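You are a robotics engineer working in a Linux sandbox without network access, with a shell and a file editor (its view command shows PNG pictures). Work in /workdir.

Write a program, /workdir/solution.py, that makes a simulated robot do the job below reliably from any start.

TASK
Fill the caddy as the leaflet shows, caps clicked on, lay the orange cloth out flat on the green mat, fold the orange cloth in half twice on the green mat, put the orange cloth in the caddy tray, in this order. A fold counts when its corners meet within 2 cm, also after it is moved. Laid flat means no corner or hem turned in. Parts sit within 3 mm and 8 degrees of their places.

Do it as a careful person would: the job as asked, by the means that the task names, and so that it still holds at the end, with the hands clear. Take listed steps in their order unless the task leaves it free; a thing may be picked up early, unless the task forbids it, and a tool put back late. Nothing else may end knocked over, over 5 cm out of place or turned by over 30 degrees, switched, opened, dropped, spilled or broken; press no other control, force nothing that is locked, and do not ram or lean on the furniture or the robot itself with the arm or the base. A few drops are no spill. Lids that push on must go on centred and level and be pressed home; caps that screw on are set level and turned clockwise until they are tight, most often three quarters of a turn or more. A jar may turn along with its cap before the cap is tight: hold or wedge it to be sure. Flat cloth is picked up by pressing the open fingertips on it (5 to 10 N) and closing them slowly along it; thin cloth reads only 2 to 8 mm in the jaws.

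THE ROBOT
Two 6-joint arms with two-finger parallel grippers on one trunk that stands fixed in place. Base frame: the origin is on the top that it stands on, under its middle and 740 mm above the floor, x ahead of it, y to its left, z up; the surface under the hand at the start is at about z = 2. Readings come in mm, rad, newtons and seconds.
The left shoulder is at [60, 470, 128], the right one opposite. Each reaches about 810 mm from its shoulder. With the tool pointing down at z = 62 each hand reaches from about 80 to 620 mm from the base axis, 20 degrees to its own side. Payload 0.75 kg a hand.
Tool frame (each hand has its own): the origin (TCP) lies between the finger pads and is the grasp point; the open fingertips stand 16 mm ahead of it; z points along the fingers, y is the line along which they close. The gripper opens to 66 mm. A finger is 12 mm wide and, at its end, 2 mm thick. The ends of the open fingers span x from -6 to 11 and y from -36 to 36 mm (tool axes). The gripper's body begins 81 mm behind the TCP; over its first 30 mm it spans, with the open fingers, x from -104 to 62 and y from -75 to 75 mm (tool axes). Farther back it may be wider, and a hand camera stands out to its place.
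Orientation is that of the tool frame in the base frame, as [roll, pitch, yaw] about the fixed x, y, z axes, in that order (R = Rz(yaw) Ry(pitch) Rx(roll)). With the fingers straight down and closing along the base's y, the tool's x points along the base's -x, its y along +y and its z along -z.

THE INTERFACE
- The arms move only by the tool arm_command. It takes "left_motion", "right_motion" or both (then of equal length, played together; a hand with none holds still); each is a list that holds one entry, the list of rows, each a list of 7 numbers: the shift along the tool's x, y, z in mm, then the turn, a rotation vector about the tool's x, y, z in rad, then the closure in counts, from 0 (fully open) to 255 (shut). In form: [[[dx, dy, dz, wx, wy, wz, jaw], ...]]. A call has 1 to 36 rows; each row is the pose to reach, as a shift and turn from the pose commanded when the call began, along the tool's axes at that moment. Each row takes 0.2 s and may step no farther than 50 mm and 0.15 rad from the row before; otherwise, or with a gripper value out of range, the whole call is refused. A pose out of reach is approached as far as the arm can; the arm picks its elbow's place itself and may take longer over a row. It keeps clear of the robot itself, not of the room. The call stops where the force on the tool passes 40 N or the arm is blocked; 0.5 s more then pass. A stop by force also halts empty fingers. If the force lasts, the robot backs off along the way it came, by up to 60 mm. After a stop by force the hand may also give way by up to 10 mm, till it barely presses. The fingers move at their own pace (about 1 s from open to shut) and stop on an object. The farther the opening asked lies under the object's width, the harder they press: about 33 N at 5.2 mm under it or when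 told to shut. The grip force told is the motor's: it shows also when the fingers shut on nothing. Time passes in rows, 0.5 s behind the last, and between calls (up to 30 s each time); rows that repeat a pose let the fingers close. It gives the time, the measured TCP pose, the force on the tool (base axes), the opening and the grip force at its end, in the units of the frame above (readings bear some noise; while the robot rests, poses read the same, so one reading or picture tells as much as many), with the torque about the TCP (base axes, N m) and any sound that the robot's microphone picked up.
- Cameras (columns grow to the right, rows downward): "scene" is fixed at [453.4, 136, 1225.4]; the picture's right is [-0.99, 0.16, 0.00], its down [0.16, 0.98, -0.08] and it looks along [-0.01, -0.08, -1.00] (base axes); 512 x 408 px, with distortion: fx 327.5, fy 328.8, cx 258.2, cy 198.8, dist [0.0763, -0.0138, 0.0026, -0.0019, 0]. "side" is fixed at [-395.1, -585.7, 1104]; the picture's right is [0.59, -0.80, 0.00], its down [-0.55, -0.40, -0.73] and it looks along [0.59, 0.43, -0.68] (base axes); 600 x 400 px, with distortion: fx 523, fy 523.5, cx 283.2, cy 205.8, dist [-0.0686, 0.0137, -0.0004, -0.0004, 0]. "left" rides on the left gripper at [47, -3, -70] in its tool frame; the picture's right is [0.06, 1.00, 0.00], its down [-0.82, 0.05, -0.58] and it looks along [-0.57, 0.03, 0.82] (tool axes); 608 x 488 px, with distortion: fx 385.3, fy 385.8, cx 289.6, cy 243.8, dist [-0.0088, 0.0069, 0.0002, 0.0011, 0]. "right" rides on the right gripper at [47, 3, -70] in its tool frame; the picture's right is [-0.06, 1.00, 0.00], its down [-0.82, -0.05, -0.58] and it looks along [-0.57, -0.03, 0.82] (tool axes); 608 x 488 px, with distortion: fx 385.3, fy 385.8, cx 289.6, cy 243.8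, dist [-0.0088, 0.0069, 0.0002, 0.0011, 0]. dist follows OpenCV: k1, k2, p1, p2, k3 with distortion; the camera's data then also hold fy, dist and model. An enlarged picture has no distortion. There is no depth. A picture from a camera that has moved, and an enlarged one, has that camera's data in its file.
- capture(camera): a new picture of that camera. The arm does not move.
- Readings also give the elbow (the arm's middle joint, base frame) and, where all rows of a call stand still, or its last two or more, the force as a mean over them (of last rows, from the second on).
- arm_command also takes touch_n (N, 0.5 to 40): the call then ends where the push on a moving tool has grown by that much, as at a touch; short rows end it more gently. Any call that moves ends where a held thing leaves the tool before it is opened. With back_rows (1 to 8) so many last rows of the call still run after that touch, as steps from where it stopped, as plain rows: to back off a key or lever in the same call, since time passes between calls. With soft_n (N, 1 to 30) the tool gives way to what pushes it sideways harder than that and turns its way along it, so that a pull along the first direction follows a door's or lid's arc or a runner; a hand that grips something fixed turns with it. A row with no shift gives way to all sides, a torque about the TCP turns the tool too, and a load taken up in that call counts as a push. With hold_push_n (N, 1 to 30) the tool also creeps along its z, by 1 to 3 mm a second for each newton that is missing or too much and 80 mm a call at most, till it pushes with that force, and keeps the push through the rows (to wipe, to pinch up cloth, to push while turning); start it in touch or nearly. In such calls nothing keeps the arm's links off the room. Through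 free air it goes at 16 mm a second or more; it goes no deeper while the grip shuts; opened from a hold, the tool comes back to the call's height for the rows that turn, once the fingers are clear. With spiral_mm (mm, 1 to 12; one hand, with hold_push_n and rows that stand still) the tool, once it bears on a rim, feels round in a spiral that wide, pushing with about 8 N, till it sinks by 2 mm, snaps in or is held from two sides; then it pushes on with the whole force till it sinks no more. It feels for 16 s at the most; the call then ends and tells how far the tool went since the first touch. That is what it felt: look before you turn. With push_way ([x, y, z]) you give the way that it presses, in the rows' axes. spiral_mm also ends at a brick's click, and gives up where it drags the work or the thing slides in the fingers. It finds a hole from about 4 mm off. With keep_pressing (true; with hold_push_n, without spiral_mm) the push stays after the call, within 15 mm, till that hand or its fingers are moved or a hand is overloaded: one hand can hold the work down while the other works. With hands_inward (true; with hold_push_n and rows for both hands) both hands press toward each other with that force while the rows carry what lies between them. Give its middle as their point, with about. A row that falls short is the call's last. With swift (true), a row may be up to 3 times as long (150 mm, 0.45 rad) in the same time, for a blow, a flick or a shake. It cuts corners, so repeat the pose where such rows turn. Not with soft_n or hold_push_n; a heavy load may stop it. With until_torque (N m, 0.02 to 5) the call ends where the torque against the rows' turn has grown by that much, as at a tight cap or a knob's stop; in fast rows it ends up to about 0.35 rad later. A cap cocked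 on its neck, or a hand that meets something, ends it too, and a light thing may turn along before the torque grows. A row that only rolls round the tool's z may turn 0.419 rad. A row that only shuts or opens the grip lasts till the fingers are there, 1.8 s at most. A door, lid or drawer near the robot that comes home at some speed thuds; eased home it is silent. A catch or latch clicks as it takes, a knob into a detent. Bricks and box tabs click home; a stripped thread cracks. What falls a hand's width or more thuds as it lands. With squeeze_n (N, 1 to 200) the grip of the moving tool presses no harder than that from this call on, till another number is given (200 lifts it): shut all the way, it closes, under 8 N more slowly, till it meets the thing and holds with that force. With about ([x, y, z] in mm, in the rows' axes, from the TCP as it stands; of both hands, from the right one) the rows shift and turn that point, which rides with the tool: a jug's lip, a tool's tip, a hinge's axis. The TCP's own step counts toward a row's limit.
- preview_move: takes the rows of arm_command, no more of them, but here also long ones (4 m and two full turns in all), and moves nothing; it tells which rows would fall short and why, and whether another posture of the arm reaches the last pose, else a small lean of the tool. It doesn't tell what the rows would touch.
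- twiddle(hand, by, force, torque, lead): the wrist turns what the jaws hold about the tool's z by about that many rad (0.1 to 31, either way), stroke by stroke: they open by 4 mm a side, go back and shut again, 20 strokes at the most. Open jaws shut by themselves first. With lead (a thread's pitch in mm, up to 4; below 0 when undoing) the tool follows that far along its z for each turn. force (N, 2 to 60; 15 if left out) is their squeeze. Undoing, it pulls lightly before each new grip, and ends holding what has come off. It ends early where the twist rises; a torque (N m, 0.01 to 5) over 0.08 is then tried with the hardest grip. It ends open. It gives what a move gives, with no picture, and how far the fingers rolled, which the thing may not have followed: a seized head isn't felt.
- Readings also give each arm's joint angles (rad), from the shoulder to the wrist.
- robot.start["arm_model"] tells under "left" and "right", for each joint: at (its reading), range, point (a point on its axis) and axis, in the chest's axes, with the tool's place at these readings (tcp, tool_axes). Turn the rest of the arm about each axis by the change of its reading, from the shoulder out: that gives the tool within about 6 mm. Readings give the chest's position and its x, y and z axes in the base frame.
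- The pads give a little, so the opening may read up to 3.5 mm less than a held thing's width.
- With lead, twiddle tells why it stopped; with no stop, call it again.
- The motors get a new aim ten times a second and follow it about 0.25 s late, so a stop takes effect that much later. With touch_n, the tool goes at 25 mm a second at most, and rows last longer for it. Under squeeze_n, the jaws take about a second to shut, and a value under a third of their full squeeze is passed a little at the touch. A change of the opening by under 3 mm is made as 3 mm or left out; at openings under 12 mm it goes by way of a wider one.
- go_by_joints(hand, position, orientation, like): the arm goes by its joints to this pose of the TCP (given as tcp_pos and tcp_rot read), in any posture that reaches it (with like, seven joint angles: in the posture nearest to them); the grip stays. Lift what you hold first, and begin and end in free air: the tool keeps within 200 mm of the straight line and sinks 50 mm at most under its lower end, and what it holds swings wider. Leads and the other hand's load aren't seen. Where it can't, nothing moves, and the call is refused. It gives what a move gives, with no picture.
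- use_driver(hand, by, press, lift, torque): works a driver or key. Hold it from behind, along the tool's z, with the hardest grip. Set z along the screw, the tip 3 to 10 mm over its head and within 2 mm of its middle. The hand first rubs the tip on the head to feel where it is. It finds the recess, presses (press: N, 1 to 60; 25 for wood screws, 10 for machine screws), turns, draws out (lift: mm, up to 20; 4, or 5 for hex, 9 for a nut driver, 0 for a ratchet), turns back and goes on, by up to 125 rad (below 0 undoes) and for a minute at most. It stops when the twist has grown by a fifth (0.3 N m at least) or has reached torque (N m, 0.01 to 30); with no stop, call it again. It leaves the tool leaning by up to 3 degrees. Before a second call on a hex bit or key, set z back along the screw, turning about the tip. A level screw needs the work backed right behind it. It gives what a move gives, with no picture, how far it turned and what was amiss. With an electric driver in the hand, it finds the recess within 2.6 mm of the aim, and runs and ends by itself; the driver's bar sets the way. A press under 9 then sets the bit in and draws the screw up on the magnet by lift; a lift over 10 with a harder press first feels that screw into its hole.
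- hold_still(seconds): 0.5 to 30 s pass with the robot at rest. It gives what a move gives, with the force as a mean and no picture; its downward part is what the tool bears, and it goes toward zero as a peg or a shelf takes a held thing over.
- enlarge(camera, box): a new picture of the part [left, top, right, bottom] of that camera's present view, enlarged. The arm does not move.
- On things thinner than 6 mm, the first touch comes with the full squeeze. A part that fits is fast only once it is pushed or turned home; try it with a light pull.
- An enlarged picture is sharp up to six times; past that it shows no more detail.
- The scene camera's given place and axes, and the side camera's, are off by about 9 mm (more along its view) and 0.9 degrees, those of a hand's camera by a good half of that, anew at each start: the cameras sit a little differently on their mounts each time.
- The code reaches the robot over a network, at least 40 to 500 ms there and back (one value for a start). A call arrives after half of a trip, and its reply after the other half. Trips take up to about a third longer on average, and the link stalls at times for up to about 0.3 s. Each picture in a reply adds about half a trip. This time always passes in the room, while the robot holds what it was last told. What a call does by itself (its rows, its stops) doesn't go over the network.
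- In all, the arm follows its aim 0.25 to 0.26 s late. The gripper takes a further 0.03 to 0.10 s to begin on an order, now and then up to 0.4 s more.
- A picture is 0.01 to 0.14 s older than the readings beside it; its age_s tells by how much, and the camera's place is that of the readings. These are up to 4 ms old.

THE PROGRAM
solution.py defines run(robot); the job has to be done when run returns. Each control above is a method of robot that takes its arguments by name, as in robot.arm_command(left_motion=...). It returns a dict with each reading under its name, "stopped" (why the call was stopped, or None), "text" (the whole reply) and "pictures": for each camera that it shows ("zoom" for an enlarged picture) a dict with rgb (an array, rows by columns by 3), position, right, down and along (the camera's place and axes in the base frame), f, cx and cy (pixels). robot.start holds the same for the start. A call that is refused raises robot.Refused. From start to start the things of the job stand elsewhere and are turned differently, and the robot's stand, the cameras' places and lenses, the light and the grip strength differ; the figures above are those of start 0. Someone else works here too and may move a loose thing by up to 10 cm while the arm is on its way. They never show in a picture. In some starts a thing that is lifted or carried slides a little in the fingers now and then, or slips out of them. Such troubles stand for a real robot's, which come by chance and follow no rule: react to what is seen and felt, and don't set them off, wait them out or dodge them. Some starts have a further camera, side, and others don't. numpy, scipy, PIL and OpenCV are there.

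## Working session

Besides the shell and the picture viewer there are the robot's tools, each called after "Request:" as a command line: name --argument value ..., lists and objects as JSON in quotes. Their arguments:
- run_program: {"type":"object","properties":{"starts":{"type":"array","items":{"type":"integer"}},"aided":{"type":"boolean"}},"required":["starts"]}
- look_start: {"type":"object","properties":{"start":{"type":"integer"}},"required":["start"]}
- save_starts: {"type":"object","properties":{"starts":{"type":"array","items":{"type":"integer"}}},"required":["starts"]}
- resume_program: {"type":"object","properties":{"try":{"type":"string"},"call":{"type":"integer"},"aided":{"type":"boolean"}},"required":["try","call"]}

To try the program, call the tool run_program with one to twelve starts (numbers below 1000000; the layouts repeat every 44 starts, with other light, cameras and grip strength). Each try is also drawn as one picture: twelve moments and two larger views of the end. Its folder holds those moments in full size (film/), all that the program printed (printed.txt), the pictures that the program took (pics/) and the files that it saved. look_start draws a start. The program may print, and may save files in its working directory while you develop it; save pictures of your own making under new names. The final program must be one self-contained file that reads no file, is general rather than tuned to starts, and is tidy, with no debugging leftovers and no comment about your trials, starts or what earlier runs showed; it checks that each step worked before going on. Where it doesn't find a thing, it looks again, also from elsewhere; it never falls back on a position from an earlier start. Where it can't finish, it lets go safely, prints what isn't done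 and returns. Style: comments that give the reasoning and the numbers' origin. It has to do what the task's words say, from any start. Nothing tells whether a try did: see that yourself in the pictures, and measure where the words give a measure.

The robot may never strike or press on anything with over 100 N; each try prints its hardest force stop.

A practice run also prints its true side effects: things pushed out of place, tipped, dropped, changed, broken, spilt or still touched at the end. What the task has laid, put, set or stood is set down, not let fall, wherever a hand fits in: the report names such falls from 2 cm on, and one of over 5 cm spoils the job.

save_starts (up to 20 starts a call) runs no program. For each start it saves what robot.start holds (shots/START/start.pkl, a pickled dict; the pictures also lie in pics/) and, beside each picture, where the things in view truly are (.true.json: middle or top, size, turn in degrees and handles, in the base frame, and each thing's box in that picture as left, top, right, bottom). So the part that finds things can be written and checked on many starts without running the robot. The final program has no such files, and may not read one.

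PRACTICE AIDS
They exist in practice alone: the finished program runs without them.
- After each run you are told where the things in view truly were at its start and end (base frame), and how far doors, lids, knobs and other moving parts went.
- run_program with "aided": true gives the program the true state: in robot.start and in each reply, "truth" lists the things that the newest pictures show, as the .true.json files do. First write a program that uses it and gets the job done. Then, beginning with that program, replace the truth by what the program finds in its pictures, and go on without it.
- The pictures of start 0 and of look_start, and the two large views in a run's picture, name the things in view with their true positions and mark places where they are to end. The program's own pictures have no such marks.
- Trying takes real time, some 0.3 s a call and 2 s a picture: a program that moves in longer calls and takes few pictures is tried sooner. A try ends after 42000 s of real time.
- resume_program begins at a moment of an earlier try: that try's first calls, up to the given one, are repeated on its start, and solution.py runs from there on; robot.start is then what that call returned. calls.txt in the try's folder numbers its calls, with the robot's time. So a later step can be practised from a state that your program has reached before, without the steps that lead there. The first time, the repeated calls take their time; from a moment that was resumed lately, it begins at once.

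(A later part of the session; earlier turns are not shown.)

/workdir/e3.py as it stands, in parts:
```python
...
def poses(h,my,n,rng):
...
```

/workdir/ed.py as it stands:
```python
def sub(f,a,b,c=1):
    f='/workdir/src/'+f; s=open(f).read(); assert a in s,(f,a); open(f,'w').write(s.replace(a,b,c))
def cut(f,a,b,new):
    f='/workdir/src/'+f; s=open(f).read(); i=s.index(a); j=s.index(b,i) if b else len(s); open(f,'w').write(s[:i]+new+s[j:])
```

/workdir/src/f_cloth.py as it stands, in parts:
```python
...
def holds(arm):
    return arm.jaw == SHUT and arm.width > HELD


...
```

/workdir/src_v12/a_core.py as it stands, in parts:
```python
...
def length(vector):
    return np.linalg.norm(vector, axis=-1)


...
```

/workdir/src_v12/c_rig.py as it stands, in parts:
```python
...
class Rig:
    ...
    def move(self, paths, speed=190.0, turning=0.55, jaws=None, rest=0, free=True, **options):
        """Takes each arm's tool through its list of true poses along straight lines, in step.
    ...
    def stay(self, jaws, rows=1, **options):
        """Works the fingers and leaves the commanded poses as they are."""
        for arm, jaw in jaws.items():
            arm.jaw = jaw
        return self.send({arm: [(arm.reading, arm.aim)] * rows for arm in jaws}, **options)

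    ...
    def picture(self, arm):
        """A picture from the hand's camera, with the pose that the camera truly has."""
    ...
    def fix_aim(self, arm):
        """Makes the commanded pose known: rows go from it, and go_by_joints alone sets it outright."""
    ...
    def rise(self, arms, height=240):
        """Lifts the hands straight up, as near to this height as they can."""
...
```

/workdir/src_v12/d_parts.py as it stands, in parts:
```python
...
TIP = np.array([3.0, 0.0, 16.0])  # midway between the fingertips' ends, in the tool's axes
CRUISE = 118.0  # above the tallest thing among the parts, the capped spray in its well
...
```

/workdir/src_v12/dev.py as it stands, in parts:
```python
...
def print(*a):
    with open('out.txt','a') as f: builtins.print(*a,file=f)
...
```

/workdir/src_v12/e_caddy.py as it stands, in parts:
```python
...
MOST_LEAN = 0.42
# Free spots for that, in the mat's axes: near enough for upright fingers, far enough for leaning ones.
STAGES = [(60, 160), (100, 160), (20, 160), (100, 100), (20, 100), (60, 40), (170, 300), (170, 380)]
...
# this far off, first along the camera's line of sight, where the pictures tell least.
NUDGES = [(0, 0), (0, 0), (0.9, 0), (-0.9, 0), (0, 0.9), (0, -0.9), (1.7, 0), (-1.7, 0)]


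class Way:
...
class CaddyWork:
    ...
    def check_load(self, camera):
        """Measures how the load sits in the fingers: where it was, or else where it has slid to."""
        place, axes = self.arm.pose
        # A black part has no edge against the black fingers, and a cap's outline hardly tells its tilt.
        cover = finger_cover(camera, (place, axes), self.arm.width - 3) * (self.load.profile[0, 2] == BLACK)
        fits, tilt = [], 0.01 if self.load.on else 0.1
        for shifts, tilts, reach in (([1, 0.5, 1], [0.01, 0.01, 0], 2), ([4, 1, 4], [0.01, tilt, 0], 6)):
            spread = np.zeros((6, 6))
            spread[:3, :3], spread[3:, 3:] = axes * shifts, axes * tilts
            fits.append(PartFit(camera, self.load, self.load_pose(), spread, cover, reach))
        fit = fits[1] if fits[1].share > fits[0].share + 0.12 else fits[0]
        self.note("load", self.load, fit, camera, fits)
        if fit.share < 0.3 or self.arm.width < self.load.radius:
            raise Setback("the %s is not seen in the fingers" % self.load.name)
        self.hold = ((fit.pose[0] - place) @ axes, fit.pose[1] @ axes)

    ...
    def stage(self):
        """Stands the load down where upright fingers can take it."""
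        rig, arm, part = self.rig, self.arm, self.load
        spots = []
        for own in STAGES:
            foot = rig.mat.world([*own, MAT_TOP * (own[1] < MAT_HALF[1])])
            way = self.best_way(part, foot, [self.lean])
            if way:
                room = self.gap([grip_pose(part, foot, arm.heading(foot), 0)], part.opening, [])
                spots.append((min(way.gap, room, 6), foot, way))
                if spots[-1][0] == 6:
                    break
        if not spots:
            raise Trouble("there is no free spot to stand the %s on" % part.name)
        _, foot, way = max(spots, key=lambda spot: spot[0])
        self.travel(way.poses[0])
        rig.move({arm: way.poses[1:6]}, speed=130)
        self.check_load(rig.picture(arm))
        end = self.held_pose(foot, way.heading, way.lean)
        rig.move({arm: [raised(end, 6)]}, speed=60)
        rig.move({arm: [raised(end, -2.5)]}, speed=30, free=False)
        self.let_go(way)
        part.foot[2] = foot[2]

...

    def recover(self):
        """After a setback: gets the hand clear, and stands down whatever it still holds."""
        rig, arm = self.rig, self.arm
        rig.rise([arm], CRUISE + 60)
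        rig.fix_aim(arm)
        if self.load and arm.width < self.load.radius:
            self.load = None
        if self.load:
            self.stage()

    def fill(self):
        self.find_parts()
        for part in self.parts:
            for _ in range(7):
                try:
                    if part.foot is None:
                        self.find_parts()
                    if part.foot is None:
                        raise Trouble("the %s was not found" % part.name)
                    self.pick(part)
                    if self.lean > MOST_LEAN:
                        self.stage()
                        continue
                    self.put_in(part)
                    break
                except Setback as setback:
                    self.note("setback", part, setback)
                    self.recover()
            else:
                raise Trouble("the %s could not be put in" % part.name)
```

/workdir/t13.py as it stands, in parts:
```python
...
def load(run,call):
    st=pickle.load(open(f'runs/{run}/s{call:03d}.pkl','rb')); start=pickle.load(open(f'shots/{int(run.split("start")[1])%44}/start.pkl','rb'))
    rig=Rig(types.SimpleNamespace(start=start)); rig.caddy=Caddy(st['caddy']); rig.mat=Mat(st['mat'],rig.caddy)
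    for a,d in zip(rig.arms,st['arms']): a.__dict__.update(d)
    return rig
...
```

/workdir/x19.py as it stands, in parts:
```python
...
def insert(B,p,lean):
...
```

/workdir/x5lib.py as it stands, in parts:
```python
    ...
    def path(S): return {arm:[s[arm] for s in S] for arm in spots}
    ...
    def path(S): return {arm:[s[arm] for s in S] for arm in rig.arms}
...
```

```bash
cd /workdir && cat src/d_parts.py; grep -v Traceback runs/063_start98/out.txt | grep -v '^ *\(File\|~\|self\|rig\|return\|reply\|raise\|else\)' | tail -14 | cut -c1-200
```

```text
# ---------------------------------------------------------------------------
# The caddy's parts: their shapes, the room around them, and how a hand can get at them.
# ---------------------------------------------------------------------------

TIP = np.array([3.0, 0.0, 16.0])  # midway between the fingertips' ends, in the tool's axes
CRUISE = 118.0  # above the tallest thing among the parts, the capped spray in its well


OTHER, WHITE, TEAL, PURPLE, YELLOW, RED, BLUE, BLACK = range(1, 9)
UNSURE = -1  # glossy or mottled: no edge is looked for there


def ramp(values, low, high):
    return np.clip((values - low) / (high - low), 0, 1)


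def likeness(colours, paint):
    """From 0 to 1, how well these colours suit a paint.  The ranges allow for shade and colour casts."""
    hue, saturation, value = np.moveaxis(cv2.cvtColor(colours.astype(np.float32), cv2.COLOR_RGB2HSV), -1, 0)
    if paint == WHITE:
        return ramp(colours[..., 0] / (colours[..., 2] + 1), 0.82, 0.94) * ramp(saturation, 0.3, 0.2) * ramp(value, 55, 85)
    if paint == BLACK:
        return ramp(value, 100, 70) * ramp(np.ptp(colours, axis=-1), 20, 9)
    if paint <= OTHER:
        return 0 * hue
    middle, half, vivid = {TEAL: (178, 17, 0.5), PURPLE: (274, 26, 0.33), YELLOW: (47, 11, 0.55),
                           RED: (356, 19, 0.24), BLUE: (221, 14, 0.52)}[paint]
    off = np.abs((hue - middle + 180) % 360 - 180)
    return ramp(off, half + 4, half - 4) * ramp(saturation, vivid - 0.1, vivid + 0.1) * ramp(value, 14, 28)


class Part:
    """A round thing that stands on `foot`.  The fingertips reach down to `grip` above that.

    Its profile is a list of (height, radius, paint from there to the next), measured in close views.
    """

    def __init__(self, name, profile, grip, well=None, on=None, seat=None, depth=None):
        self.name, self.profile, self.grip = name, np.array(profile, float), grip
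        self.height, self.radius = self.profile[:, :2].max(0)
        self.opening = 2 * self.radius + 16
        self.well, self.on, self.seat, self.depth = well, on, seat, depth
        self.foot, self.axis, self.done = None, Z, False

    @property
    def middle(self):
        return self.foot + self.axis * self.height / 2

    def around(self, heights, radii, angles, pose=None):
        """Points at these heights, radii and angles, and the level way outward at each."""
        foot, axis = pose or (self.foot, self.axis)
        first = unit(np.cross(axis, X if abs(axis[0]) < 0.9 else Y))
        out = np.cos(angles)[..., None] * first + np.sin(angles)[..., None] * np.cross(axis, first)
        return foot + np.asarray(heights)[..., None] * axis + np.asarray(radii)[..., None] * out, out

    def skin(self, pose):
        heights = np.linspace(0, self.height, 2 + int(self.height / 20))
        return self.around(heights[:, None], self.radius, np.arange(8) * np.pi / 4, pose)[0].reshape(-1, 3)

    def draw(self, labels, camera, own=True, pose=None):
        """Paints the part into a picture of labels, its farthest rings first."""
        foot, axis = pose or (self.foot, self.axis)
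        heights, radii, paints = self.profile.T
        rings = self.around(heights[:, None], radii[:, None], np.linspace(0, 2 * np.pi, 32), pose)[0]
        if camera.depth(rings).min() < 10:
            return
        rings, eye = (camera.project(rings) * 16).astype(np.int32), (camera.position - foot) @ axis
        for k in np.argsort(-np.abs((heights[1:] + heights[:-1]) / 2 - eye) - 1e-3 * (radii[1:] + radii[:-1])):
            cv2.fillConvexPoly(labels, cv2.convexHull(np.vstack(rings[k:k + 2])), int(paints[k]) if own else -1, shift=4)


def make_parts():
    """In the leaflet's order.  A cap's seat is the height of its rim on its holder, `depth` below the neck's top."""
    spray = Part("spray", [(0, 15.2, WHITE), (50.3, 15.45, TEAL), (56.8, 15.4, WHITE), (61.3, 15.25, WHITE),
                           (67.8, 10.2, UNSURE), (77.6, 10.1, UNSURE), (77.6, 6, UNSURE), (90, 6, UNSURE),
                           (90, 0, 0)], 36, well=1)
    pot = Part("putty pot", [(0, 19.25, WHITE), (28.3, 19.35, PURPLE), (32.2, 19.3, WHITE), (35, 19.25, WHITE),
                             (35.5, 16.3, WHITE), (41.5, 16.3, WHITE), (42, 14.55, BLUE), (42, 0, 0)], 24, well=2)
    tube = Part("swab tube", [(0, 8.9, YELLOW), (25.5, 9.2, WHITE), (49.6, 9.15, YELLOW), (62, 8.95, YELLOW),
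                              (62, 7.2, YELLOW), (70, 7.2, YELLOW), (70, 6.5, UNSURE), (70, 0, 0)], 36, well=4)
    brush = Part("brush", [(0, 6.85, RED), (48.5, 6.85, OTHER), (58, 6.7, OTHER), (58, 5.8, BLACK), (72, 7.45, BLACK),
                           (78, 6, BLACK), (78, 0, 0)], 32, well=3)
    caps = [Part(name, [(0, radius, paint), (height - 0.6, radius, paint), (height, radius - 0.6, paint), (height, 0, 0)],
                 grip, None, *fit)
            for name, paint, radius, height, grip, *fit in (("teal cap", TEAL, 12.4, 25.2, 6, spray, 68.5, 9.5),
                                                            ("purple cap", PURPLE, 19.2, 9.9, 2.5, pot, 36, 6.2),
                                                            ("black cap", BLACK, 9.33, 13.9, 3, tube, 62, 8))]
    return [spray, pot, tube, *caps, brush]


def colours_at(camera, pixels):
    return np.stack([sample(camera.smooth[..., k], pixels) for k in range(3)], -1)


class PartFit:
    """A part's shape laid on a picture.  `spread` is how far foot and axis may be from `pose`, as a matrix.

    `cover` labels the picture with -1 wherever something else is in front of the part.
    """

    def __init__(self, camera, part, pose, spread, cover, reach=3.0):
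        def moved(change):
            change = spread @ change[:6]
            return pose[0] + change[:3], turn(change[3:]) @ pose[1]

        def misses(change):
            # Blur and gloss swell or shrink the whole outline by up to half a pixel: the last unknown.
            off = camera.project(part.around(*marks[found].T, moved(change))[0]) - pixels[found]
            return (off * normals[found]).sum(1) + 0.4 * change[6] * outward[found]

        def costs(change):
            # Neighbouring marks err together, so each counts as good to two pixels; far ones count less.
            values = misses(change)
            return np.r_[values / 2 / (1 + (values / max(0.6, width / 5)) ** 2) ** 0.25, change]

        change, scale = np.zeros(7), camera.focus[0] / camera.depth(pose[0] + pose[1] * part.height / 2)
        for width in np.maximum(2.5, reach * scale * np.array([1, 0.5, 0.25, 0])):
            marks, pixels, normals, outward, found = self.edges(camera, part, moved(change), cover, width)
            if found.sum() < 6:
                break
            change = least_squares(costs, change).x
        self.pose, self.count = moved(change), 0 if found.sum() < 6 else (np.abs(misses(change)) < 1.2).sum()
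        self.share = self.count / max(1, len(marks))
        self.good = self.count >= 12 and self.share >= 0.4
        self.debug = (marks, pixels, normals, found); self.swell = change[6]

    @staticmethod
    def edges(camera, part, pose, cover, width):
        """Marks (height, radius, angle) on the visible edges, and where the picture has each."""
        labels = np.zeros(cover.shape, np.int32)
        part.draw(labels, camera, pose=pose)
        labels[cover < 0] = -1
        eye, first = camera.position - pose[0], part.around(0, 0, np.array([0, np.pi / 2]), pose)[1]
        toward, far = np.arctan2(*(first @ eye)[::-1]), length(first @ eye)
        step, marks, onward = max(1.0, 2.5 * length(eye) / camera.focus[0]), [], []
        for (low, r0, _), (high, r1, _) in zip(part.profile[:-1], part.profile[1:]):
            for angle in np.linspace(0, 2 * np.pi, int(2 * np.pi * r0 / step), endpoint=False):
                marks.append((low, r0, angle))
                onward.append((low, r0, angle + 0.02))
            slope = (r1 - r0) / max(high - low, 1e-6)
            cosine = (r0 + slope * (eye @ pose[1] - low)) / far
            for z in np.arange(low + step / 2, high, step) if abs(cosine) < 1 else ():
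                for angle in toward + np.arccos(cosine) * np.array([-1, 1]):
                    marks.append((z, r0 + slope * (z - low), angle))
                    onward.append((z + 0.2, r0 + slope * (z + 0.2 - low), angle))
        marks = np.array(marks)
        points = part.around(*marks.T, pose)[0]
        pixels = camera.project(points)
        normals = unit(camera.project(part.around(*np.array(onward).T, pose)[0]) - pixels)[:, ::-1] * [-1, 1]
        back, ahead = (sample(labels, pixels + side * 1.2 * normals, 0) for side in (-1, 1))
        shown = camera.sees(points, 4) & (back != ahead) & (np.minimum(back, ahead) >= 0) & (np.maximum(back, ahead) > OTHER)
        if part.done and part.well:
            shown &= marks[:, 0] > CADDY_TOP - CADDY_FLOOR + 1
        marks, pixels, normals, back, ahead = (values[shown] for values in (marks, pixels, normals, back, ahead))
        if len(marks) == 0:
            return marks, pixels, normals, back, np.zeros(0, bool)
        # An edge is where one paint gives way to the other, and exactly where the colour changes most.
        steps = np.arange(-width - 1.5, width + 1.51, 0.5)
        colours = colours_at(camera, pixels[:, None] + steps[:, None] * normals[:, None])
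        paints = sum(likeness(colours, paint) * (1.0 * (ahead == paint) - (back == paint))[:, None]
                     for paint in np.unique(part.profile[:, 2]))
        rises = np.maximum(paints[:, 6:] - paints[:, :-6], 0)
        changes = length(colours[:, 2:] - colours[:, :-2])[:, 2:-2]
        steps = steps[3:-3]
        best = np.argmax(rises * np.sqrt(changes) * (1 - 0.5 * (steps / width) ** 2), 1)
        weights = changes ** 3 * (np.abs(steps - steps[best, None]) < 1.6) + 1e-9
        shift = weights @ steps / weights.sum(1)
        outward = 1 * (ahead == 0) - (back == 0)
        return marks, pixels + shift[:, None] * normals, normals, outward, rises[np.arange(len(best)), best] > 0.3


def standing_score(camera, part, feet, cover):
    """For each of these feet, how well the picture shows the part standing there, and how much of it."""
    heights, radii, paints = part.profile.T
    toward = unit((camera.position - feet) * [1, 1, 0])
    aside = np.cross(Z, toward)

    def evidence(paint, offset):
        pixels = camera.project(feet + offset)
        shown = camera.sees(feet + offset, 0) & (sample(cover, pixels, 0) == 0)
        return np.where(shown, likeness(colours_at(camera, pixels)[None], paint)[0], np.nan)

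    scores = {}
    for k in np.nonzero(paints > OTHER)[0]:
        z, r, rise = heights[k:k + 2].mean(), radii[k:k + 2].mean(), heights[k + 1] - heights[k]
        if radii[k + 1] == 0:
            inner = [z * Z + 1.3 * r * way for way in (toward, -toward, aside, -aside)]
        else:
            inner = [h * Z + r * (np.cos(a) * toward + np.sin(a) * aside) for a in (-0.7, 0, 0.7) if rise > 7.5
                     for h in np.linspace(heights[k], heights[k + 1], 3 + int(rise / 20))[1:-1]]
        for offset in inner:
            scores.setdefault(paints[k], []).append(evidence(paints[k], offset))
    # Its first paint must end at its foot and its sides, or any large patch of it would do.
    halo = [(radii[0] + 5) * toward] + [side * (radii[0] + 4) * aside + heights[1] / 3 * Z for side in (-1, 1)]
    beyond = np.nan_to_num([evidence(paints[0], offset) for offset in halo]).mean(0)
    means = [np.nansum(values, 0) / np.maximum(np.isfinite(values).sum(0), 1) for values in scores.values()]
    shown = np.isfinite(np.vstack(list(scores.values()))).mean(0)
    return (np.mean(means, 0) + np.min(means, 0)) / 2 - beyond, ramp(shown, 0.5, 1)


def find_standing(part, views, feet):
    """The foot, near one of those given, on which the views (camera, cover) agree best; or None."""
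    likely, middles = np.zeros(len(feet), bool), feet + min(part.height, 24) / 2 * Z
    for camera, _ in views:
        painted = np.max([likeness(camera.smooth, paint) for paint in part.profile[:, 2]], 0)
        likely |= camera.sees(middles, 0) & (sample(painted, camera.project(middles)) > 0.3)
    if not likely.any():
        return None
    feet = feet[likely]
    scores, weights = np.moveaxis([standing_score(camera, part, feet, cover) for camera, cover in views], 1, 0)
    total, best = (scores * weights).sum(0) / (0.2 + weights.sum(0)), (0, None)
    # The best few candidates are checked by their edges.
    for _ in range(5):
        foot = feet[np.argmax(total)]
        if total.max() > 0.25:
            fit = max((PartFit(camera, part, (foot, Z), np.diag([4, 4, 0.3, 0, 0, 0]), cover, 4) for camera, cover in views),
                      key=lambda fit: fit.count * fit.share)
            if fit.good and total.max() * fit.share > best[0]:
                best = (total.max() * fit.share, fit.pose[0])
        total[length(feet - foot) < 12] = 0
    return best[1]


def find_well(camera, centre, radius, cover):
    """The middle of the dark well that is within some 8 mm of `centre`; or None."""
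    cues, hidden = cue_images(camera.rgb), grown(cover < 0, 3)
    rim = round_edge(centre, radius, BRIGHTER, 60)

    def contrast(shift):
        inner, outer = (camera.project(rim[:, :3] + shift + side * rim[:, 6:9]) for side in (-1.2, 1.2))
        shown = camera.sees(rim[:, :3] + shift) & (sample(hidden, inner, 0) == 0) & (sample(hidden, outer, 0) == 0)
        return (shown * (sample(cues[BRIGHTER], outer) - sample(cues[BRIGHTER], inner)).clip(-0.3, 0.3)).sum()

    def misses(change):
        return ((camera.project(rim[found, :3] + at_height(change, 0)) - pixels[found]) * normals[found]).sum(1)

    shift = max((x * X + y * Y for x in np.arange(-8, 8.1) for y in np.arange(-8, 8.1)), key=contrast)[:2]
    for reach in (6, 3):
        rows = np.c_[rim[:, :3] + at_height(shift, 0), rim[:, 3:]]
        shown, found, pixels, normals = find_edges(camera, cues, hidden, rows, reach)
        if found.sum() < 15:
            return None
        shift = least_squares(misses, shift, loss="soft_l1", f_scale=0.5).x
    return centre + at_height(shift, 0) if (np.abs(misses(shift)) < 1.5).sum() > 0.65 * shown.sum() else None


def finger_cover(camera, pose, width):
    """A picture of labels with -1 on the hand's own fingers."""
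    cover = np.zeros(camera.rgb.shape[:2], np.int32)
    points = finger_points(width)
    for side in (-1, 1):
        finger = pose[0] + points[(points[:, 1] * side > 0) & (points[:, 2] > -50)] @ pose[1].T
        cv2.fillConvexPoly(cover, cv2.convexHull(camera.project(finger).astype(np.int32)), -1)
    return cover


def box_points(low, high, step):
    grid = np.meshgrid(*(np.linspace(a, b, 2 + int((b - a) / step)) for a, b in zip(low, high)))
    points = np.stack(grid, -1).reshape(-1, 3)
    return points[np.any((points == low) | (points == high), 1)]


# The gripper's rails, its marker cube and its wrist by the task's text, and its camera.  The points
# lie closer than the brush is thick.  Nothing else may stand between the camera and the fingertips.
HAND_BODY = np.vstack([box_points((-35, -75, -111), (35, 75, -81), 13), box_points((-104, -35, -135), (-35, 35, -81), 13),
                       box_points((-40, -40, -200), (40, 40, -111), 30),
                       [(x, y, z) for x, z in ((38, -76), (47, -70), (56, -64), (64, -58), (72, -77), (62, -111))
                        for y in range(-22, 23, 11)]])
LINE_OF_SIGHT = np.linspace((47, 0, -70), (20, 0, -5), 7)


def finger_points(width):
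    """The fingers taper toward their ends: 10 by 2 mm there, 54 by 24 mm at the body."""
    return np.array([(x, side * (width / 2 + out), TIP[2] - back) for back in (0, 8, 16, 28, 42, 60, 80)
                     for x in np.linspace(-2 - 0.25 * back, 8 + 0.2 * back, 2 + back // 25)
                     for out in (0, min(2.5 + 0.3 * back, 24)) for side in (-1, 1)])


def box_gap(points, low, high):
    beyond = np.maximum(np.asarray(low) - points, points - np.asarray(high))
    return length(np.maximum(beyond, 0)) + np.minimum(beyond.max(-1), 0)


def room_gap(mat, points):
    """How far these points stay from the wall, the leaflet's easel and the phones' rack."""
    own = mat.own(points)
    # The leaflet leans back by 25 degrees; 19 are reckoned with.
    return min(376 - own[:, 0].max(), box_gap(own - 0.35 * own[:, 2:] * X, (168, -480, 0), (400, -22, 275)).min(),
               box_gap(own, (50, 588, 0), (140, 1000, 148)).min(), box_gap(own, (140, 588, 0), (400, 1000, 300)).min())


def part_gap(part, points):
    along = (points - part.foot) @ part.axis
    beyond = np.c_[length(points - part.foot - along[:, None] * part.axis) - part.radius,
                   np.abs(along - part.height / 2) - part.height / 2]
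    return (length(np.maximum(beyond, 0)) + np.minimum(beyond.max(1), 0)).min()


def tip_pose(tip, axes):
    return np.asarray(tip, float) - axes @ TIP, axes


def grip_pose(part, foot, heading, lean):
    """The pads bear on the two lines down the part's sides, which leaning fingers have to cross."""
    axes = tool_axes(heading, lean)
    if lean == 0:
        return tip_pose(foot + part.grip * Z, axes)
    # The camera's housing lies 74 mm behind the fingertips and 61 mm aside: it must clear the table.
    low = max(part.grip + 5 * np.sin(lean), 5 + 61 * np.sin(lean) - 74 * np.cos(lean))
    if low > part.height - 3.5:
        return None
    past = np.clip((part.height - 3 - low) / np.cos(lean), 3, 9)
    return tip_pose(foot + low * Z + past * np.sin(lean) * level(heading), axes)
  #67 no sighting left
  #69 sight left n=96 share=1.00 tip moved [-0.1  0.3  0.3] rot 0.05
     #70 TEXT stopped in row 4 (left hand): the held thing left the tool; the commanded pose is now the measured one
     #70 SOUND thud
#70 t=115.9 setback spray a move was stopped: stopped in row 4 (left hand): the held thing left the tool; the commanded pose is now the measured one
     #71 TEXT stopped in row 1 (left hand): the held thing left the tool; the commanded pose is now the measured one
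    camera = self.overlook(self.rig.mat.world([*point, 20]), spin)
<run_path>.Setback: a move was stopped: stopped in row 4 (left hand): the held thing left the tool; the commanded pose is now the measured one

During handling of the above exception, another exception occurred:

<run_path>.Setback: a move was stopped: stopped in row 1 (left hand): the held thing left the tool; the commanded pose is now the measured one

NOTDONE 0
```

```bash
cd /workdir && cat src/c_rig.py
```

```text
# ---------------------------------------------------------------------------
# The robot as a whole: moving its arms to true poses, and looking.
# ---------------------------------------------------------------------------

ROW_TIME, ROWS_A_CALL = 0.2, 36
SHUT, FULL_WIDTH = 255, 66.0
# Views of a point from which an arm's errors can be told apart, as
# (heading away from the arm's own, lean, spin, distance).
CALIBRATION_VIEWS = [(0, 0.0, 0, 400), (0.45, 0.35, 0.3, 280), (0, 0.0, 0.9, 260), (0, 0.55, 0, 270),
                     (-0.45, 0.3, -0.3, 250), (0, 0.0, -0.9, 260)]


def jaw_for(width):
    return int(round(np.clip(SHUT * (1 - width / FULL_WIDTH), 0, SHUT)))


def jaw_steps(arm, count):
    """Even steps to the opening asked for.  Under 12 mm the gripper follows no small steps, so that part is one."""
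    jaws = np.linspace(jaw_for(arm.width), arm.jaw, count + 1)[1:]
    return np.where(jaws > jaw_for(13), max(arm.jaw, jaw_for(13)), jaws)


class Rig:
    def __init__(self, robot):
        self.robot = robot
        self.left, self.right = Arm("left", robot.start), Arm("right", robot.start)
        self.arms = (self.left, self.right)
        self.fixed_cameras = [name for name in ("scene", "side") if name in robot.start["pictures"]]
        self.caddy = self.mat = self.landmarks = None
        self.surveyed, self.heard, self.time = False, [], 0.0

    def rows_for(self, arm, poses):
        """What the joints have to read at each of these true poses."""
        plan = [arm.joints_for(pose, 0.08) for pose in poses]
        if any(q is None for q in plan):
            raise Setback("the %s hand cannot reach %s" % (arm.name, poses[-1][0].round()))
        return plan

    def move(self, paths, speed=190.0, turning=0.55, jaws=None, rest=0, free=True, **options):
        """Takes each arm's tool through its list of true poses along straight lines, in step.

        Speed is in mm/s and turning in rad/s.  `free` says that nothing pushes on the tools, so
        that where they end tells of the joints' friction.
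        """
        corners = {arm: [arm.target or arm.pose] + list(path) for arm, path in paths.items()}
        poses = {arm: [] for arm in paths}
        for k in range(len(next(iter(paths.values())))):
            seconds = max(max(length(c[k + 1][0] - c[k][0]) / speed,
                              length(turn_of(c[k][1].T @ c[k + 1][1])) / turning) for c in corners.values())
            count = max(1, int(np.ceil(seconds / ROW_TIME)))
            for arm, c in corners.items():
                poses[arm] += [between(c[k], c[k + 1], (n + 1) / count) for n in range(count)]
        plans = {arm: self.rows_for(arm, poses[arm] + poses[arm][-1:] * rest) for arm in paths}
        for arm, path in paths.items():
            arm.target = path[-1]
        return self.play(plans, jaws, free, **options)

    def swing(self, goals, jaws=None):
        """Takes each arm to a true pose by turning its joints evenly, which no wrist can snag on."""
        ends = {arm: self.rows_for(arm, [pose])[0] for arm, pose in goals.items()}
        count = 1 + int(max(np.abs(q - arm.q).max() for arm, q in ends.items()) / 0.12)
        for arm, pose in goals.items():
            arm.target = pose
        return self.play({arm: list(np.linspace(arm.q, q, count + 1)[1:]) for arm, q in ends.items()}, jaws)

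    def play(self, plans, jaws=None, free=True, **options):
        """Sends each arm through its list of joint readings; returns the last reply."""
        before = {arm: arm.q for arm in plans}
        for arm, jaw in (jaws or {}).items():
            arm.jaw = jaw
        steps = {arm: [(arm.forward(arm.q), arm.aim)] + [(arm.forward(q), arm.command_for(q)) for q in plan]
                 for arm, plan in plans.items()}
        rows = {arm: [] for arm in plans}
        for k in range(1, len(next(iter(steps.values())))):
            # A row may step 50 mm and 0.15 rad at the most; a longer one is cut up.
            count = 1 + int(max(max(length(s[k][1][0] - s[k - 1][1][0]) / 48,
                                    length(turn_of(s[k - 1][1][1].T @ s[k][1][1])) / 0.135) for s in steps.values()))
            for arm, s in steps.items():
                rows[arm] += [tuple(between(a, b, (n + 1) / count) for a, b in zip(s[k - 1], s[k]))
                              for n in range(count)]
        first, total = 0, len(next(iter(rows.values())))
        while first < total:
            # Beyond 1.4 rad from a call's start, rotation vectors step farther than their turns do.
            last = first + 1
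            while last < min(total, first + ROWS_A_CALL) and all(
                    length(turn_of(arm.aim[1].T @ rows[arm][last][1][1])) < 1.4 for arm in rows):
                last += 1
            reply = self.send({arm: rows[arm][first:last] for arm in rows}, **options)
            first = total if reply["stopped"] else last
        for arm in plans:
            if free and not reply["stopped"]:
                arm.learn(before[arm])
        return reply

    def send(self, rows, gradually=False, **options):
        """One call.  Rows are (reading expected, pose commanded) for each arm.

        The fingers are told their new opening at once, or gradually over the rows.
        """
        motions = {}
        for arm, steps in rows.items():
            position, axes = arm.aim
            jaws = jaw_steps(arm, len(steps)) if gradually else [arm.jaw] * len(steps)
            motions[arm.name + "_motion"] = [[
                [*map(float, axes.T @ (aim[0] - position)), *map(float, turn_of(axes.T @ aim[1])), int(round(jaw))]
                for (_, aim), jaw in zip(steps, jaws)]]
        try:
            reply = self.robot.arm_command(**motions, **options)
        except self.robot.Refused as refusal:
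            raise Setback("a move was refused: %s" % refusal)
        self.heard.append(str(reply.get("heard", "")))
        self.time = reply["time_s"]
        shortfalls = [float(mm) + 100 * float(rad) for mm, rad in re.findall(r"short by ([\d.]+) mm and ([\d.]+) rad", reply["text"])]
        if max(shortfalls, default=0) > 15 and not reply["stopped"] and any(
                np.abs(motion)[..., :6].max() > 1e-6 for motion in motions.values()):
            reply["stopped"] = "out of reach"
        for arm in self.arms:
            arm.read(reply)
        for arm, steps in rows.items():
            expected, arm.aim = steps[-1]
            if "is now the measured one" in (reply["stopped"] or "") and "touch_n" not in options:
                arm.aim = arm.reading
            elif reply["stopped"]:
                # The robot has put the command where the tool got to, which only the readings tell.
                expected, aim = min(steps, key=lambda step: length(step[0][0] - arm.reading[0])
                                    + 100 * length(turn_of(step[0][1].T @ arm.reading[1])))
                arm.aim = (aim[0] + arm.reading[0] - expected[0], aim[1])
            elif "hold_push_n" in options:
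                ahead = arm.aim[1] @ options.get("push_way", Z)
                arm.aim = (arm.aim[0] + ahead * (ahead @ (arm.reading[0] - expected[0])), arm.aim[1])
            else:
                continue
            arm.goal, arm.target, arm.aim_known = arm.q, None, False
        if reply["stopped"] and "touch_n" not in options and "spiral_mm" not in options:
            raise Setback("a move was stopped: " + reply["stopped"])
        return reply

    def stay(self, jaws, rows=1, **options):
        """Works the fingers and leaves the commanded poses as they are."""
        for arm, jaw in jaws.items():
            arm.jaw = jaw
        return self.send({arm: [(arm.reading, arm.aim)] * rows for arm in jaws}, **options)

    def settle(self, arms, within=1.5, tries=3):
        """Repeats the last pose until the tools stand that near to it."""
        for _ in range(tries):
            off = [arm for arm in arms if length(arm.pose[0] - arm.target[0]) > within]
            if not off:
                return
            for arm in off:
                arm.goal = arm.q
            self.move({arm: [arm.target] for arm in off})

    def ease_in(self, arm, pose):
        """Comes down on a pose from 20 mm above it, and returns the picture taken there.

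        Every joint gets a run-up well beyond its friction, always from the same side.  So the tool
        ends within about half a millimetre of where it did the time before.
        """
        q, above = self.rows_for(arm, [pose, raised(pose, 20)])
        above = np.where(np.abs(q - above) < 0.002, q, above)
        # What the way down lacks of that is made up beforehand, up there, where nothing is near.
        extra = np.where(q > above, 1, -1) * np.maximum(0.012 + FRICTION - np.abs(q - above), 0)
        arm.target = pose
        self.play({arm: [above] + [above - share * extra for share in (1, 1, 0.5)]
                   + list(np.linspace(above, q, 6))}, free=False)
        return self.picture(arm)

    def ease_on(self, arm, depth):
        """Goes straight down from where the tool is.  Joints that would barely move are left stuck."""
        change = self.rows_for(arm, [raised(arm.pose, -depth)])[0] - arm.q
        shares = np.linspace(0, 1, 4 + int(depth / 6))[1:]
        self.play({arm: [arm.goal + share * change * (np.abs(change) > 0.0015) for share in shares]}, free=False)
        arm.target = None

    def picture(self, arm):
        """A picture from the hand's camera, with the pose that the camera truly has."""
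        picture = self.robot.capture(camera=arm.name)["pictures"][arm.name]
        if arm.gains is None:
            arm.gains = white_balance(picture["rgb"])
        camera = Camera(picture, arm.gains)
        arm.read_camera(camera)
        camera = camera.placed(*arm.eye(arm.pose))
        camera.fingers = finger_cover(camera, arm.pose, arm.width) < 0
        return camera

    def learn_from(self, arm, camera):
        """Refines the arm's errors by the landmarks in its newest picture, and places that anew."""
        span, slack = (0.14, 15) if not arm.sightings else (0.05, 8) if len(arm.sightings) < 4 else (0.012, 3)
        seen = Sighting(camera, self.landmarks, span, slack)
        if seen.good:
            seen.camera = arm.lens.placed(seen.camera.position, seen.camera.axes)  # the picture itself isn't kept
            arm.sightings.append((arm.q, seen))
            calibrate(self.arms, self.landmarks, 0.01 if self.surveyed else 100)
        return camera.placed(*arm.eye(arm.pose))

    def look(self, arm):
        return self.learn_from(arm, self.picture(arm))

    def view_of(self, arm, point, aside=0.0, lean=0.0, spin=0.0, distance=300.0, high=0.2):
        """The tool's pose that shows the point `high` rad above the picture's middle, clear of the fingers."""
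        axes = tool_axes(arm.heading(point) + aside, lean, spin)
        sight = axes @ arm.mount[1] @ unit([0, -np.tan(high), 1])
        return np.asarray(point) - distance * sight - axes @ arm.mount[0], axes

    def home(self, arm):
        """A pose above the table in front of the arm's shoulder, out of the other arm's way."""
        inward = -np.sign(arm.shoulder[1])
        return at_height(arm.shoulder + 250 * level(0.3 * inward), 280), tool_axes(0.3 * inward)

    def fix_aim(self, arm):
        """Makes the commanded pose known: rows go from it, and go_by_joints alone sets it outright."""
        arm.goal = arm.q
        aim = arm.command_for(arm.q)
        try:
            reply = self.robot.go_by_joints(hand=arm.name, position=aim[0].tolist(),
                                            orientation=Rotation.from_matrix(aim[1]).as_euler("xyz").tolist(),
                                            like=np.insert(arm.q * arm.signs, 2, 0).tolist())
        except self.robot.Refused:
            return
        arm.read(reply)
        arm.aim, arm.aim_known, arm.goal, arm.target = aim, not reply["stopped"], arm.q, None

    def rise(self, arms, height=240):
        """Lifts the hands straight up, as near to this height as they can."""
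        paths = {}
        for arm in arms:
            place, axes = arm.pose
            poses = [(at_height(place, max(place[2], z)), axes) for z in np.arange(height, 0, -20)]
            paths[arm] = [next((pose for pose in poses if arm.reaches(pose)), arm.pose)]
            arm.target = None
        self.move(paths, free=False)

    def go_home(self, arms):
        self.rise(arms)
        for arm in arms:
            self.fix_aim(arm)
        self.swing({arm: self.home(arm) for arm in arms})

    def find_station(self, rough):
        """Finds caddy and mat with the left hand's camera.  The caddy so found anchors the frame."""
        for view in CALIBRATION_VIEWS:
            self.swing({self.left: self.view_of(self.left, at_height(rough.place, 10) - 30 * Y, *view[:3], 400)})
            camera = self.picture(self.left)
            self.caddy = find_caddy(camera)
            seen = self.caddy and Sighting(camera, [self.caddy], 0.1, 25)
            self.mat = seen and seen.good and find_mat(seen.camera, self.caddy)
            if self.mat:
                self.mat.loose, self.landmarks = 8.0, [self.caddy, self.mat]
                self.learn_from(self.left, camera)
                return
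        raise Trouble("the caddy and the mat were not found")

    def survey(self):
        """Finds the mat and the caddy, and calibrates both arms on them."""
        self.go_home(self.arms)
        for name in self.fixed_cameras:
            picture = self.robot.capture(camera=name)["pictures"][name]
            rough = find_caddy(Camera(picture, white_balance(picture["rgb"])))
            if rough:
                break
        else:
            raise Trouble("no fixed camera shows the caddy")
        self.find_station(rough)
        for arm in self.arms:
            # The caddy has the most edges; where it is out of reach, the arm's side of the mat serves.
            middle = self.mat.world([0, np.sign(arm.shoulder[1]) * 130, 0])
            point = self.caddy.world([90, -50, 10]) if arm is self.left else self.mat.world([60, 90, 0])
            pictures = []
            for target in (point, middle, self.mat.world([0, 0, 0])):
                for view in CALIBRATION_VIEWS[len(arm.sightings) == 1:]:
                    poses = [self.view_of(arm, place, *view) for place in (target, middle)]
                    self.swing({arm: poses[0] if arm.reaches(poses[0], 0.6) else poses[1]})
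                    pictures.append(self.look(arm).rgb)
                # The last view is of the mat alone, against which the black fingertips stand out.
                self.swing({arm: self.view_of(arm, middle, 0, 0.15, 0, 300)})
                camera = self.picture(arm)
                arm.tips = find_tips(arm, pictures + [camera.rgb])
                self.learn_from(arm, camera)
                if len(arm.sightings) >= 5 and arm.tips is not None:
                    break
            else:
                raise Trouble("the %s hand's camera could not be calibrated" % arm.name)
            self.swing({arm: self.home(arm)})
            self.mat.loose = 0.5
        # The caddy is loose: from here on it is tracked, and only the mat still serves for calibration.
        self.surveyed = self.caddy.stale = True
        self.caddy = self.mat.caddy = Caddy(self.caddy.place)
```

```bash
cd /workdir && grep -E '^#|^  #[4-7][0-9] ' runs/063_start98/out.txt | tail -22 | cut -c1-220; python3 - <<'E'
import pickle
L=pickle.load(open('/workdir/runs/063_start98/log.pkl','rb'))
for i,l in enumerate(L[44:],45):
    if l['call']=='arm_command': print(i,l['time_s'],l['left_tcp_pos'],l['left_width'],l['left_finger_force'],len(l['kw'].get('left_motion',[[]])[0]),l.get('heard',''),(l['stopped'] or '')[:40])
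E
grep -l "left the tool" runs/0[3-6]*/out.txt | tr '\n' ' '
```

```text
#39 t=61.8 found None [('spr', 1.3), ('put', 2.0), ('swa', 0.8), ('tea', 1.0), ('pur', 0.5), ('bla', 0.8), ('bru', 0.8)]
#39 T=61.8 PICK SPRAY [665.3 255.7  -0. ] lean 0.35 head -0.34 gap 9.9
#55 t=85.7 setback spray a move was stopped: stopped in row 6 (left hand): the held thing left the tool; the commanded pose is now the measured one
  #59 no sighting left
  #61 no sighting left
  #63 no sighting left
  #65 sight left n=69 share=0.99 tip moved [ 0.4 -0.6 -0.3] rot 0.05
  #67 no sighting left
  #69 sight left n=96 share=1.00 tip moved [-0.1  0.3  0.3] rot 0.05
#70 t=115.9 setback spray a move was stopped: stopped in row 4 (left hand): the held thing left the tool; the commanded pose is now the measured one
46 74.9 [662.0, 253.3, 55.4] 47.0 0.1 3  
47 75.9 [661.8, 253.3, 48.6] 47.0 0.1 1  
49 77.8 [662.2, 253.0, 54.9] 47.0 0.0 3  
50 78.8 [660.7, 253.7, 48.0] 47.0 0.0 1  
52 80.8 [662.5, 252.1, 55.2] 47.0 0.1 3  
53 81.8 [661.5, 252.9, 48.1] 47.0 0.1 1  
54 83.2 [660.4, 253.2, 45.0] 28.8 24.2 1  
55 85.7 [641.4, 260.6, 127.2] 10.5 23.8 7  stopped in row 6 (left hand): the held t
56 86.7 [642.0, 260.5, 164.6] 10.5 23.7 1  
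58 90.8 [439.2, 370.8, 336.6] 10.5 23.8 11  
60 93.3 [433.1, 191.3, 303.7] 10.5 23.9 6  
62 99.5 [490.9, 316.7, 324.0] 10.3 23.8 6  
64 103.6 [345.1, 79.3, 310.1] 10.3 23.6 10  
66 107.9 [348.3, 435.1, 353.6] 10.3 24.2 10  
68 111.5 [301.8, 187.2, 351.9] 10.3 24.3 7  
70 115.9 [279.5, 22.9, 307.7] 0.0 19.1 4 thud stopped in row 4 (left hand): the held t
71 117.4 [280.6, 22.1, 309.8] 0.0 18.8 1  stopped in row 1 (left hand): the held t
72 118.4 [281.3, 21.1, 311.5] 0.0 18.4 1  
75 123.7 [296.9, 394.6, 282.8] 0.0 19.0 13  
runs/036_start12/out.txt runs/036_start15/out.txt runs/036_start18/out.txt runs/050_start10/out.txt runs/050_start14/out.txt runs/050_start19/out.txt runs/050_start22/out.txt runs/050_start38/out.txt runs/050_start4/out.txt runs/053_start38/out.txt runs/054_start10/out.txt runs/054_start35/out.txt runs/055_start10/out.txt runs/055_start14/out.txt runs/055_start2/out.txt runs/055_start23/out.txt runs/055_start26/out.txt runs/056_start30/out.txt runs/056_start39/out.txt runs/056_start40/out.txt runs/059_start35/out.txt runs/061_start67/out.txt runs/061_start70/out.txt runs/061_start74/out.txt runs/061_start75/out.txt runs/063_start51/out.txt runs/063_start59/out.txt runs/063_start77/out.txt runs/063_start98/out.txt 
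```

```bash
cd /workdir && for f in $(grep -l "left the tool" runs/0[3-6]*/out.txt); do echo -n "$(echo $f | cut -d/ -f2) : "; grep -B3 "TEXT.*left the tool" $f | grep -E '^K|^#|TEXT' | sed -E 's/^K #([0-9]+)[^|]*\|([a-z]+)[^|]*\| (\[[^]]*\]).*/\1:\2\3/; s/ *#([0-9]+) TEXT stopped in row ([0-9]+) \((.)[a-z]+ hand.*/<<\1 r\2\3>>/' | cut -c1-40 | tr '\n' ' ' | cut -c1-200; echo; done | head -40
```

```text
036_start12 : 224:square[66.0, 66.0] 224:pair[66.0, 66.0] 234:shut[2.0, 8.5] <<235 r3r>> 

036_start15 : 170:square[65.9, 65.9] 170:pair[65.9, 65.9] 180:shut[0.0, 2.0] <<181 r2l>> 

036_start18 : 73:square[65.9, 65.9] 73:pair[65.9, 65.9] 83:shut[0.0, 2.1] <<84 r2l>> 

050_start10 : 38:square[65.9, 65.9] 38:trail[65.9, 65.9] 44:shut[65.9, 5.5] <<45 r6r>> 

050_start14 : 324:square[66.0, 66.0] 324:pair[66.0, 66.0] 335:shut[1.8, 1.8] <<336 r3l>> 377:square[66.0, 66.0] 377:pair[66.0, 66.0] 389:shut[6.6, 1.5] <<390 r4l>> 498:pair[65.7, 66.0] 508:shut[1.5, 0.0] 516:shut[1

050_start19 : 57:square[66.0, 66.0] 57:trail[66.0, 66.0] 65:shut[66.0, 6.5] <<66 r4r>> 176:square[65.7, 65.8] 176:pair[65.7, 65.8] 188:shut[1.9, 0.0] <<189 r2r>> 325:square[66.0, 66.0] 325:pair[66.0, 66.0] 337:shut

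050_start22 : 350:square[65.8, 65.9] 350:flat[65.8, 65.9] 364:pinch[1.9, 1.6] <<365 r2l>> 

050_start38 : 58:square[66.0, 66.0] 58:pair[66.0, 66.0] 69:shut[1.5, 5.5] <<70 r4l>> 

050_start4 : 38:square[65.9, 65.9] 38:trail[65.9, 65.9] 44:shut[65.9, 7.4] <<45 r4r>> 104:pair[65.9, 65.5] 114:shut[1.7, 6.7] 118:taut[1.7, 2.1] <<119 r18l>> 

053_start38 : 141:square[65.5, 66.0] 141:flat[65.5, 66.0] 154:pinch[6.9, 1.3] <<158 r8l>> 

054_start10 : 38:square[65.9, 65.9] 38:trail[65.9, 65.9] 47:shut[65.9, 6.6] <<48 r5r>> 

054_start35 : 149:far[65.8, 3.8] 157:shut[2.6, 3.8] <<162 r1r>> 

055_start10 : 92:far[65.9, 2.0] 100:shut[9.8, 2.0] <<107 r1l>> 

055_start14 : 166:apex[1.8, 65.7] 173:shut[1.8, 0.0] 182:shut[1.8, 0.0] <<183 r2r>> 

055_start2 : 48:far[66.0, 3.0] 54:shut[2.2, 3.0] <<64 r1l>> 155:square[66.0, 65.5] 155:trail[66.0, 65.5] 162:shut[66.0, 7.3] <<163 r4r>> 

055_start23 : 48:far[66.0, 2.3] 56:shut[1.8, 2.3] <<63 r1r>> 

055_start26 : 38:square[65.9, 65.9] 38:trail[65.9, 65.9] 46:shut[65.9, 6.6] <<47 r4r>> 

056_start30 : 526:far[66.0, 2.0] 532:shut[2.0, 2.0] <<538 r1r>> 

056_start39 : 393:far[65.9, 2.2] 399:shut[3.3, 2.2] <<405 r1r>> 

056_start40 : 615:far[66.1, 1.7] 623:shut[1.7, 1.7] <<624 r16l>> 
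```

```bash
cd /workdir && head -30 src/a_core.py && cat > p14.py <<'E'
import sys; sys.path.insert(0,'/workdir')
from ed import sub,cut
e='e_caddy.py'
sub(e,"if fit.share < 0.3 or self.arm.width < self.load.radius:","if fit.share < 0.3 or self.arm.width < EMPTY:")
sub(e,"# Free spots for that,","EMPTY = 5.0  # the jaws read more on any bit of any part\n# Free spots for that,") if False else None
sub(e,"(1.7, 0), (-1.7, 0)]\n","(1.7, 0), (-1.7, 0)]\nEMPTY = 5.0  # the jaws read more than this on the thinnest end of any part\n")
sub(e,"""        rig.move({arm: way.poses[1:6]}, speed=130)
        self.check_load(rig.picture(arm))
        end =""","""        rig.move({arm: way.poses[1:6]}, speed=130)
        # Seen or not, the load has to be set down; the soft arm makes up for what it may have slid.
        with contextlib.suppress(Setback):
            self.check_load(rig.picture(arm))
        end =""")
cut(e,"    def recover(self):","    def fill(self):",
'''    def recover(self):
        """After a setback: gets the hand clear, and stands down whatever it still holds."""
        rig, arm, part = self.rig, self.arm, self.load
        rig.stay({arm: arm.jaw}, rows=4)
        if part and arm.width < EMPTY:
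            self.load = None
            rig.stay({arm: 0})
        elif part and arm.width < 2 * part.radius - 5:
            # It has slid down till the fingers caught it by its narrow end, which their opening tells.
            heights, radii, _ = part.profile[:-1].T
            off = np.abs(2 * radii - 1.5 - arm.width)
            caught = heights[off < off.min() + 0.5].mean()
            self.hold = (self.hold[0] + self.hold[1] * ((TIP - self.hold[0]) @ self.hold[1] - caught), self.hold[1])
        rig.rise([arm], CRUISE + max(60, length(self.hold[0]) if self.load else 0))
        rig.fix_aim(arm)
        if self.load:
            self.stage()

''')
E
python3 p14.py; grep -n "^import\|^from" src/a_core.py; cat src/devc.py | head -20
```

```text
import copy
import itertools
import re

import cv2
import numpy as np
from scipy.ndimage import binary_fill_holes, distance_transform_edt, gaussian_filter1d, map_coordinates
from scipy.optimize import least_squares
from scipy.spatial import cKDTree
from scipy.spatial.transform import Rotation

# ---------------------------------------------------------------------------
# Geometry.  Lengths are mm and angles rad; a pose is (position, axes as columns).
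# ---------------------------------------------------------------------------

X, Y, Z = np.eye(3)


class Trouble(Exception):
    """A step could not be done, and trying on would not help."""


class Setback(Trouble):
    """An attempt went wrong, and another may go better."""


def turn(vector):
    return cv2.Rodrigues(np.asarray(vector, float))[0]


1:import copy
2:import itertools
3:import re
5:import cv2
6:import numpy as np
7:from scipy.ndimage import binary_fill_holes, distance_transform_edt, gaussian_filter1d, map_coordinates
8:from scipy.optimize import least_squares
9:from scipy.spatial import cKDTree
10:from scipy.spatial.transform import Rotation
# ---- dev: caddy notes ----
NAMES=dict(zip(['spray','putty pot','swab tube','teal cap','purple cap','black cap','brush'],['screen spray','putty pot','yellow swab tube','teal spray cap','purple pot cap','black tube cap','red dust brush']))
SHOTS=[]
def tpart(p):
    t=DEV['rig'].robot.truth.get(NAMES[p.name])
    return (np.full(3,np.nan),None) if t is None else (tw(t['centre'])-Z*p.height/2,t.get('tilt'))
def _cnote(B,tag,part,*a):
    rig=B.rig; n=len(rig.robot.log)+DEV.get('base',0); f2=lambda v:np.array2string(np.asarray(v),precision=2); t=f'#{n} t={rig.robot.last.get("time_s")} {tag} {part and part.name}'
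    tr=tpart(part) if part else None
    if tag=='found': print(t,[(p.name[:3],None if p.foot is None else length(p.foot-tpart(p)[0]).round(1).item()) for p in B.parts if not p.done])
    elif tag in('pick','put'): print(t.upper(),part.foot,'lean %.2f head %.2f gap %.1f'%(a[0].lean,a[0].heading,a[0].gap))
    elif tag=='spot': print('  ',t,'moved',f2(a[0].pose[0]-part.foot),'vs true',a[0].pose[0]-tr[0],tr[1],a[0].count,'%.2f'%a[0].share)
    elif tag=='load': print('  ',t,'moved',f2((a[0].pose[0]-B.load_pose()[0])@B.arm.pose[1]),'tilt',(a[0].pose[1]-B.load_pose()[1])@B.arm.pose[1][:,:2]*57.3,'vs true',a[0].pose[0]-tr[0],tr[1],[round(float(f.share),2) for f in a[2]],'w',B.arm.width)
    elif tag=='well': print('  ',t,None if a[0] is None else f2(a[0]-rig.caddy.well(part.well)))
    elif tag in('hover','peck','in'): print('  ',t,f2(a[0]),'F',B.arm.force)
    elif tag=='press': print('  ',t,a[0],a[1].get('heard'),a[2],'true',tr[0]-tpart(part.on)[0],tr[1],tpart(part.on)[1],'F',B.arm.force)
    else: print(t,*a)
CaddyWork.note=_cnote
```

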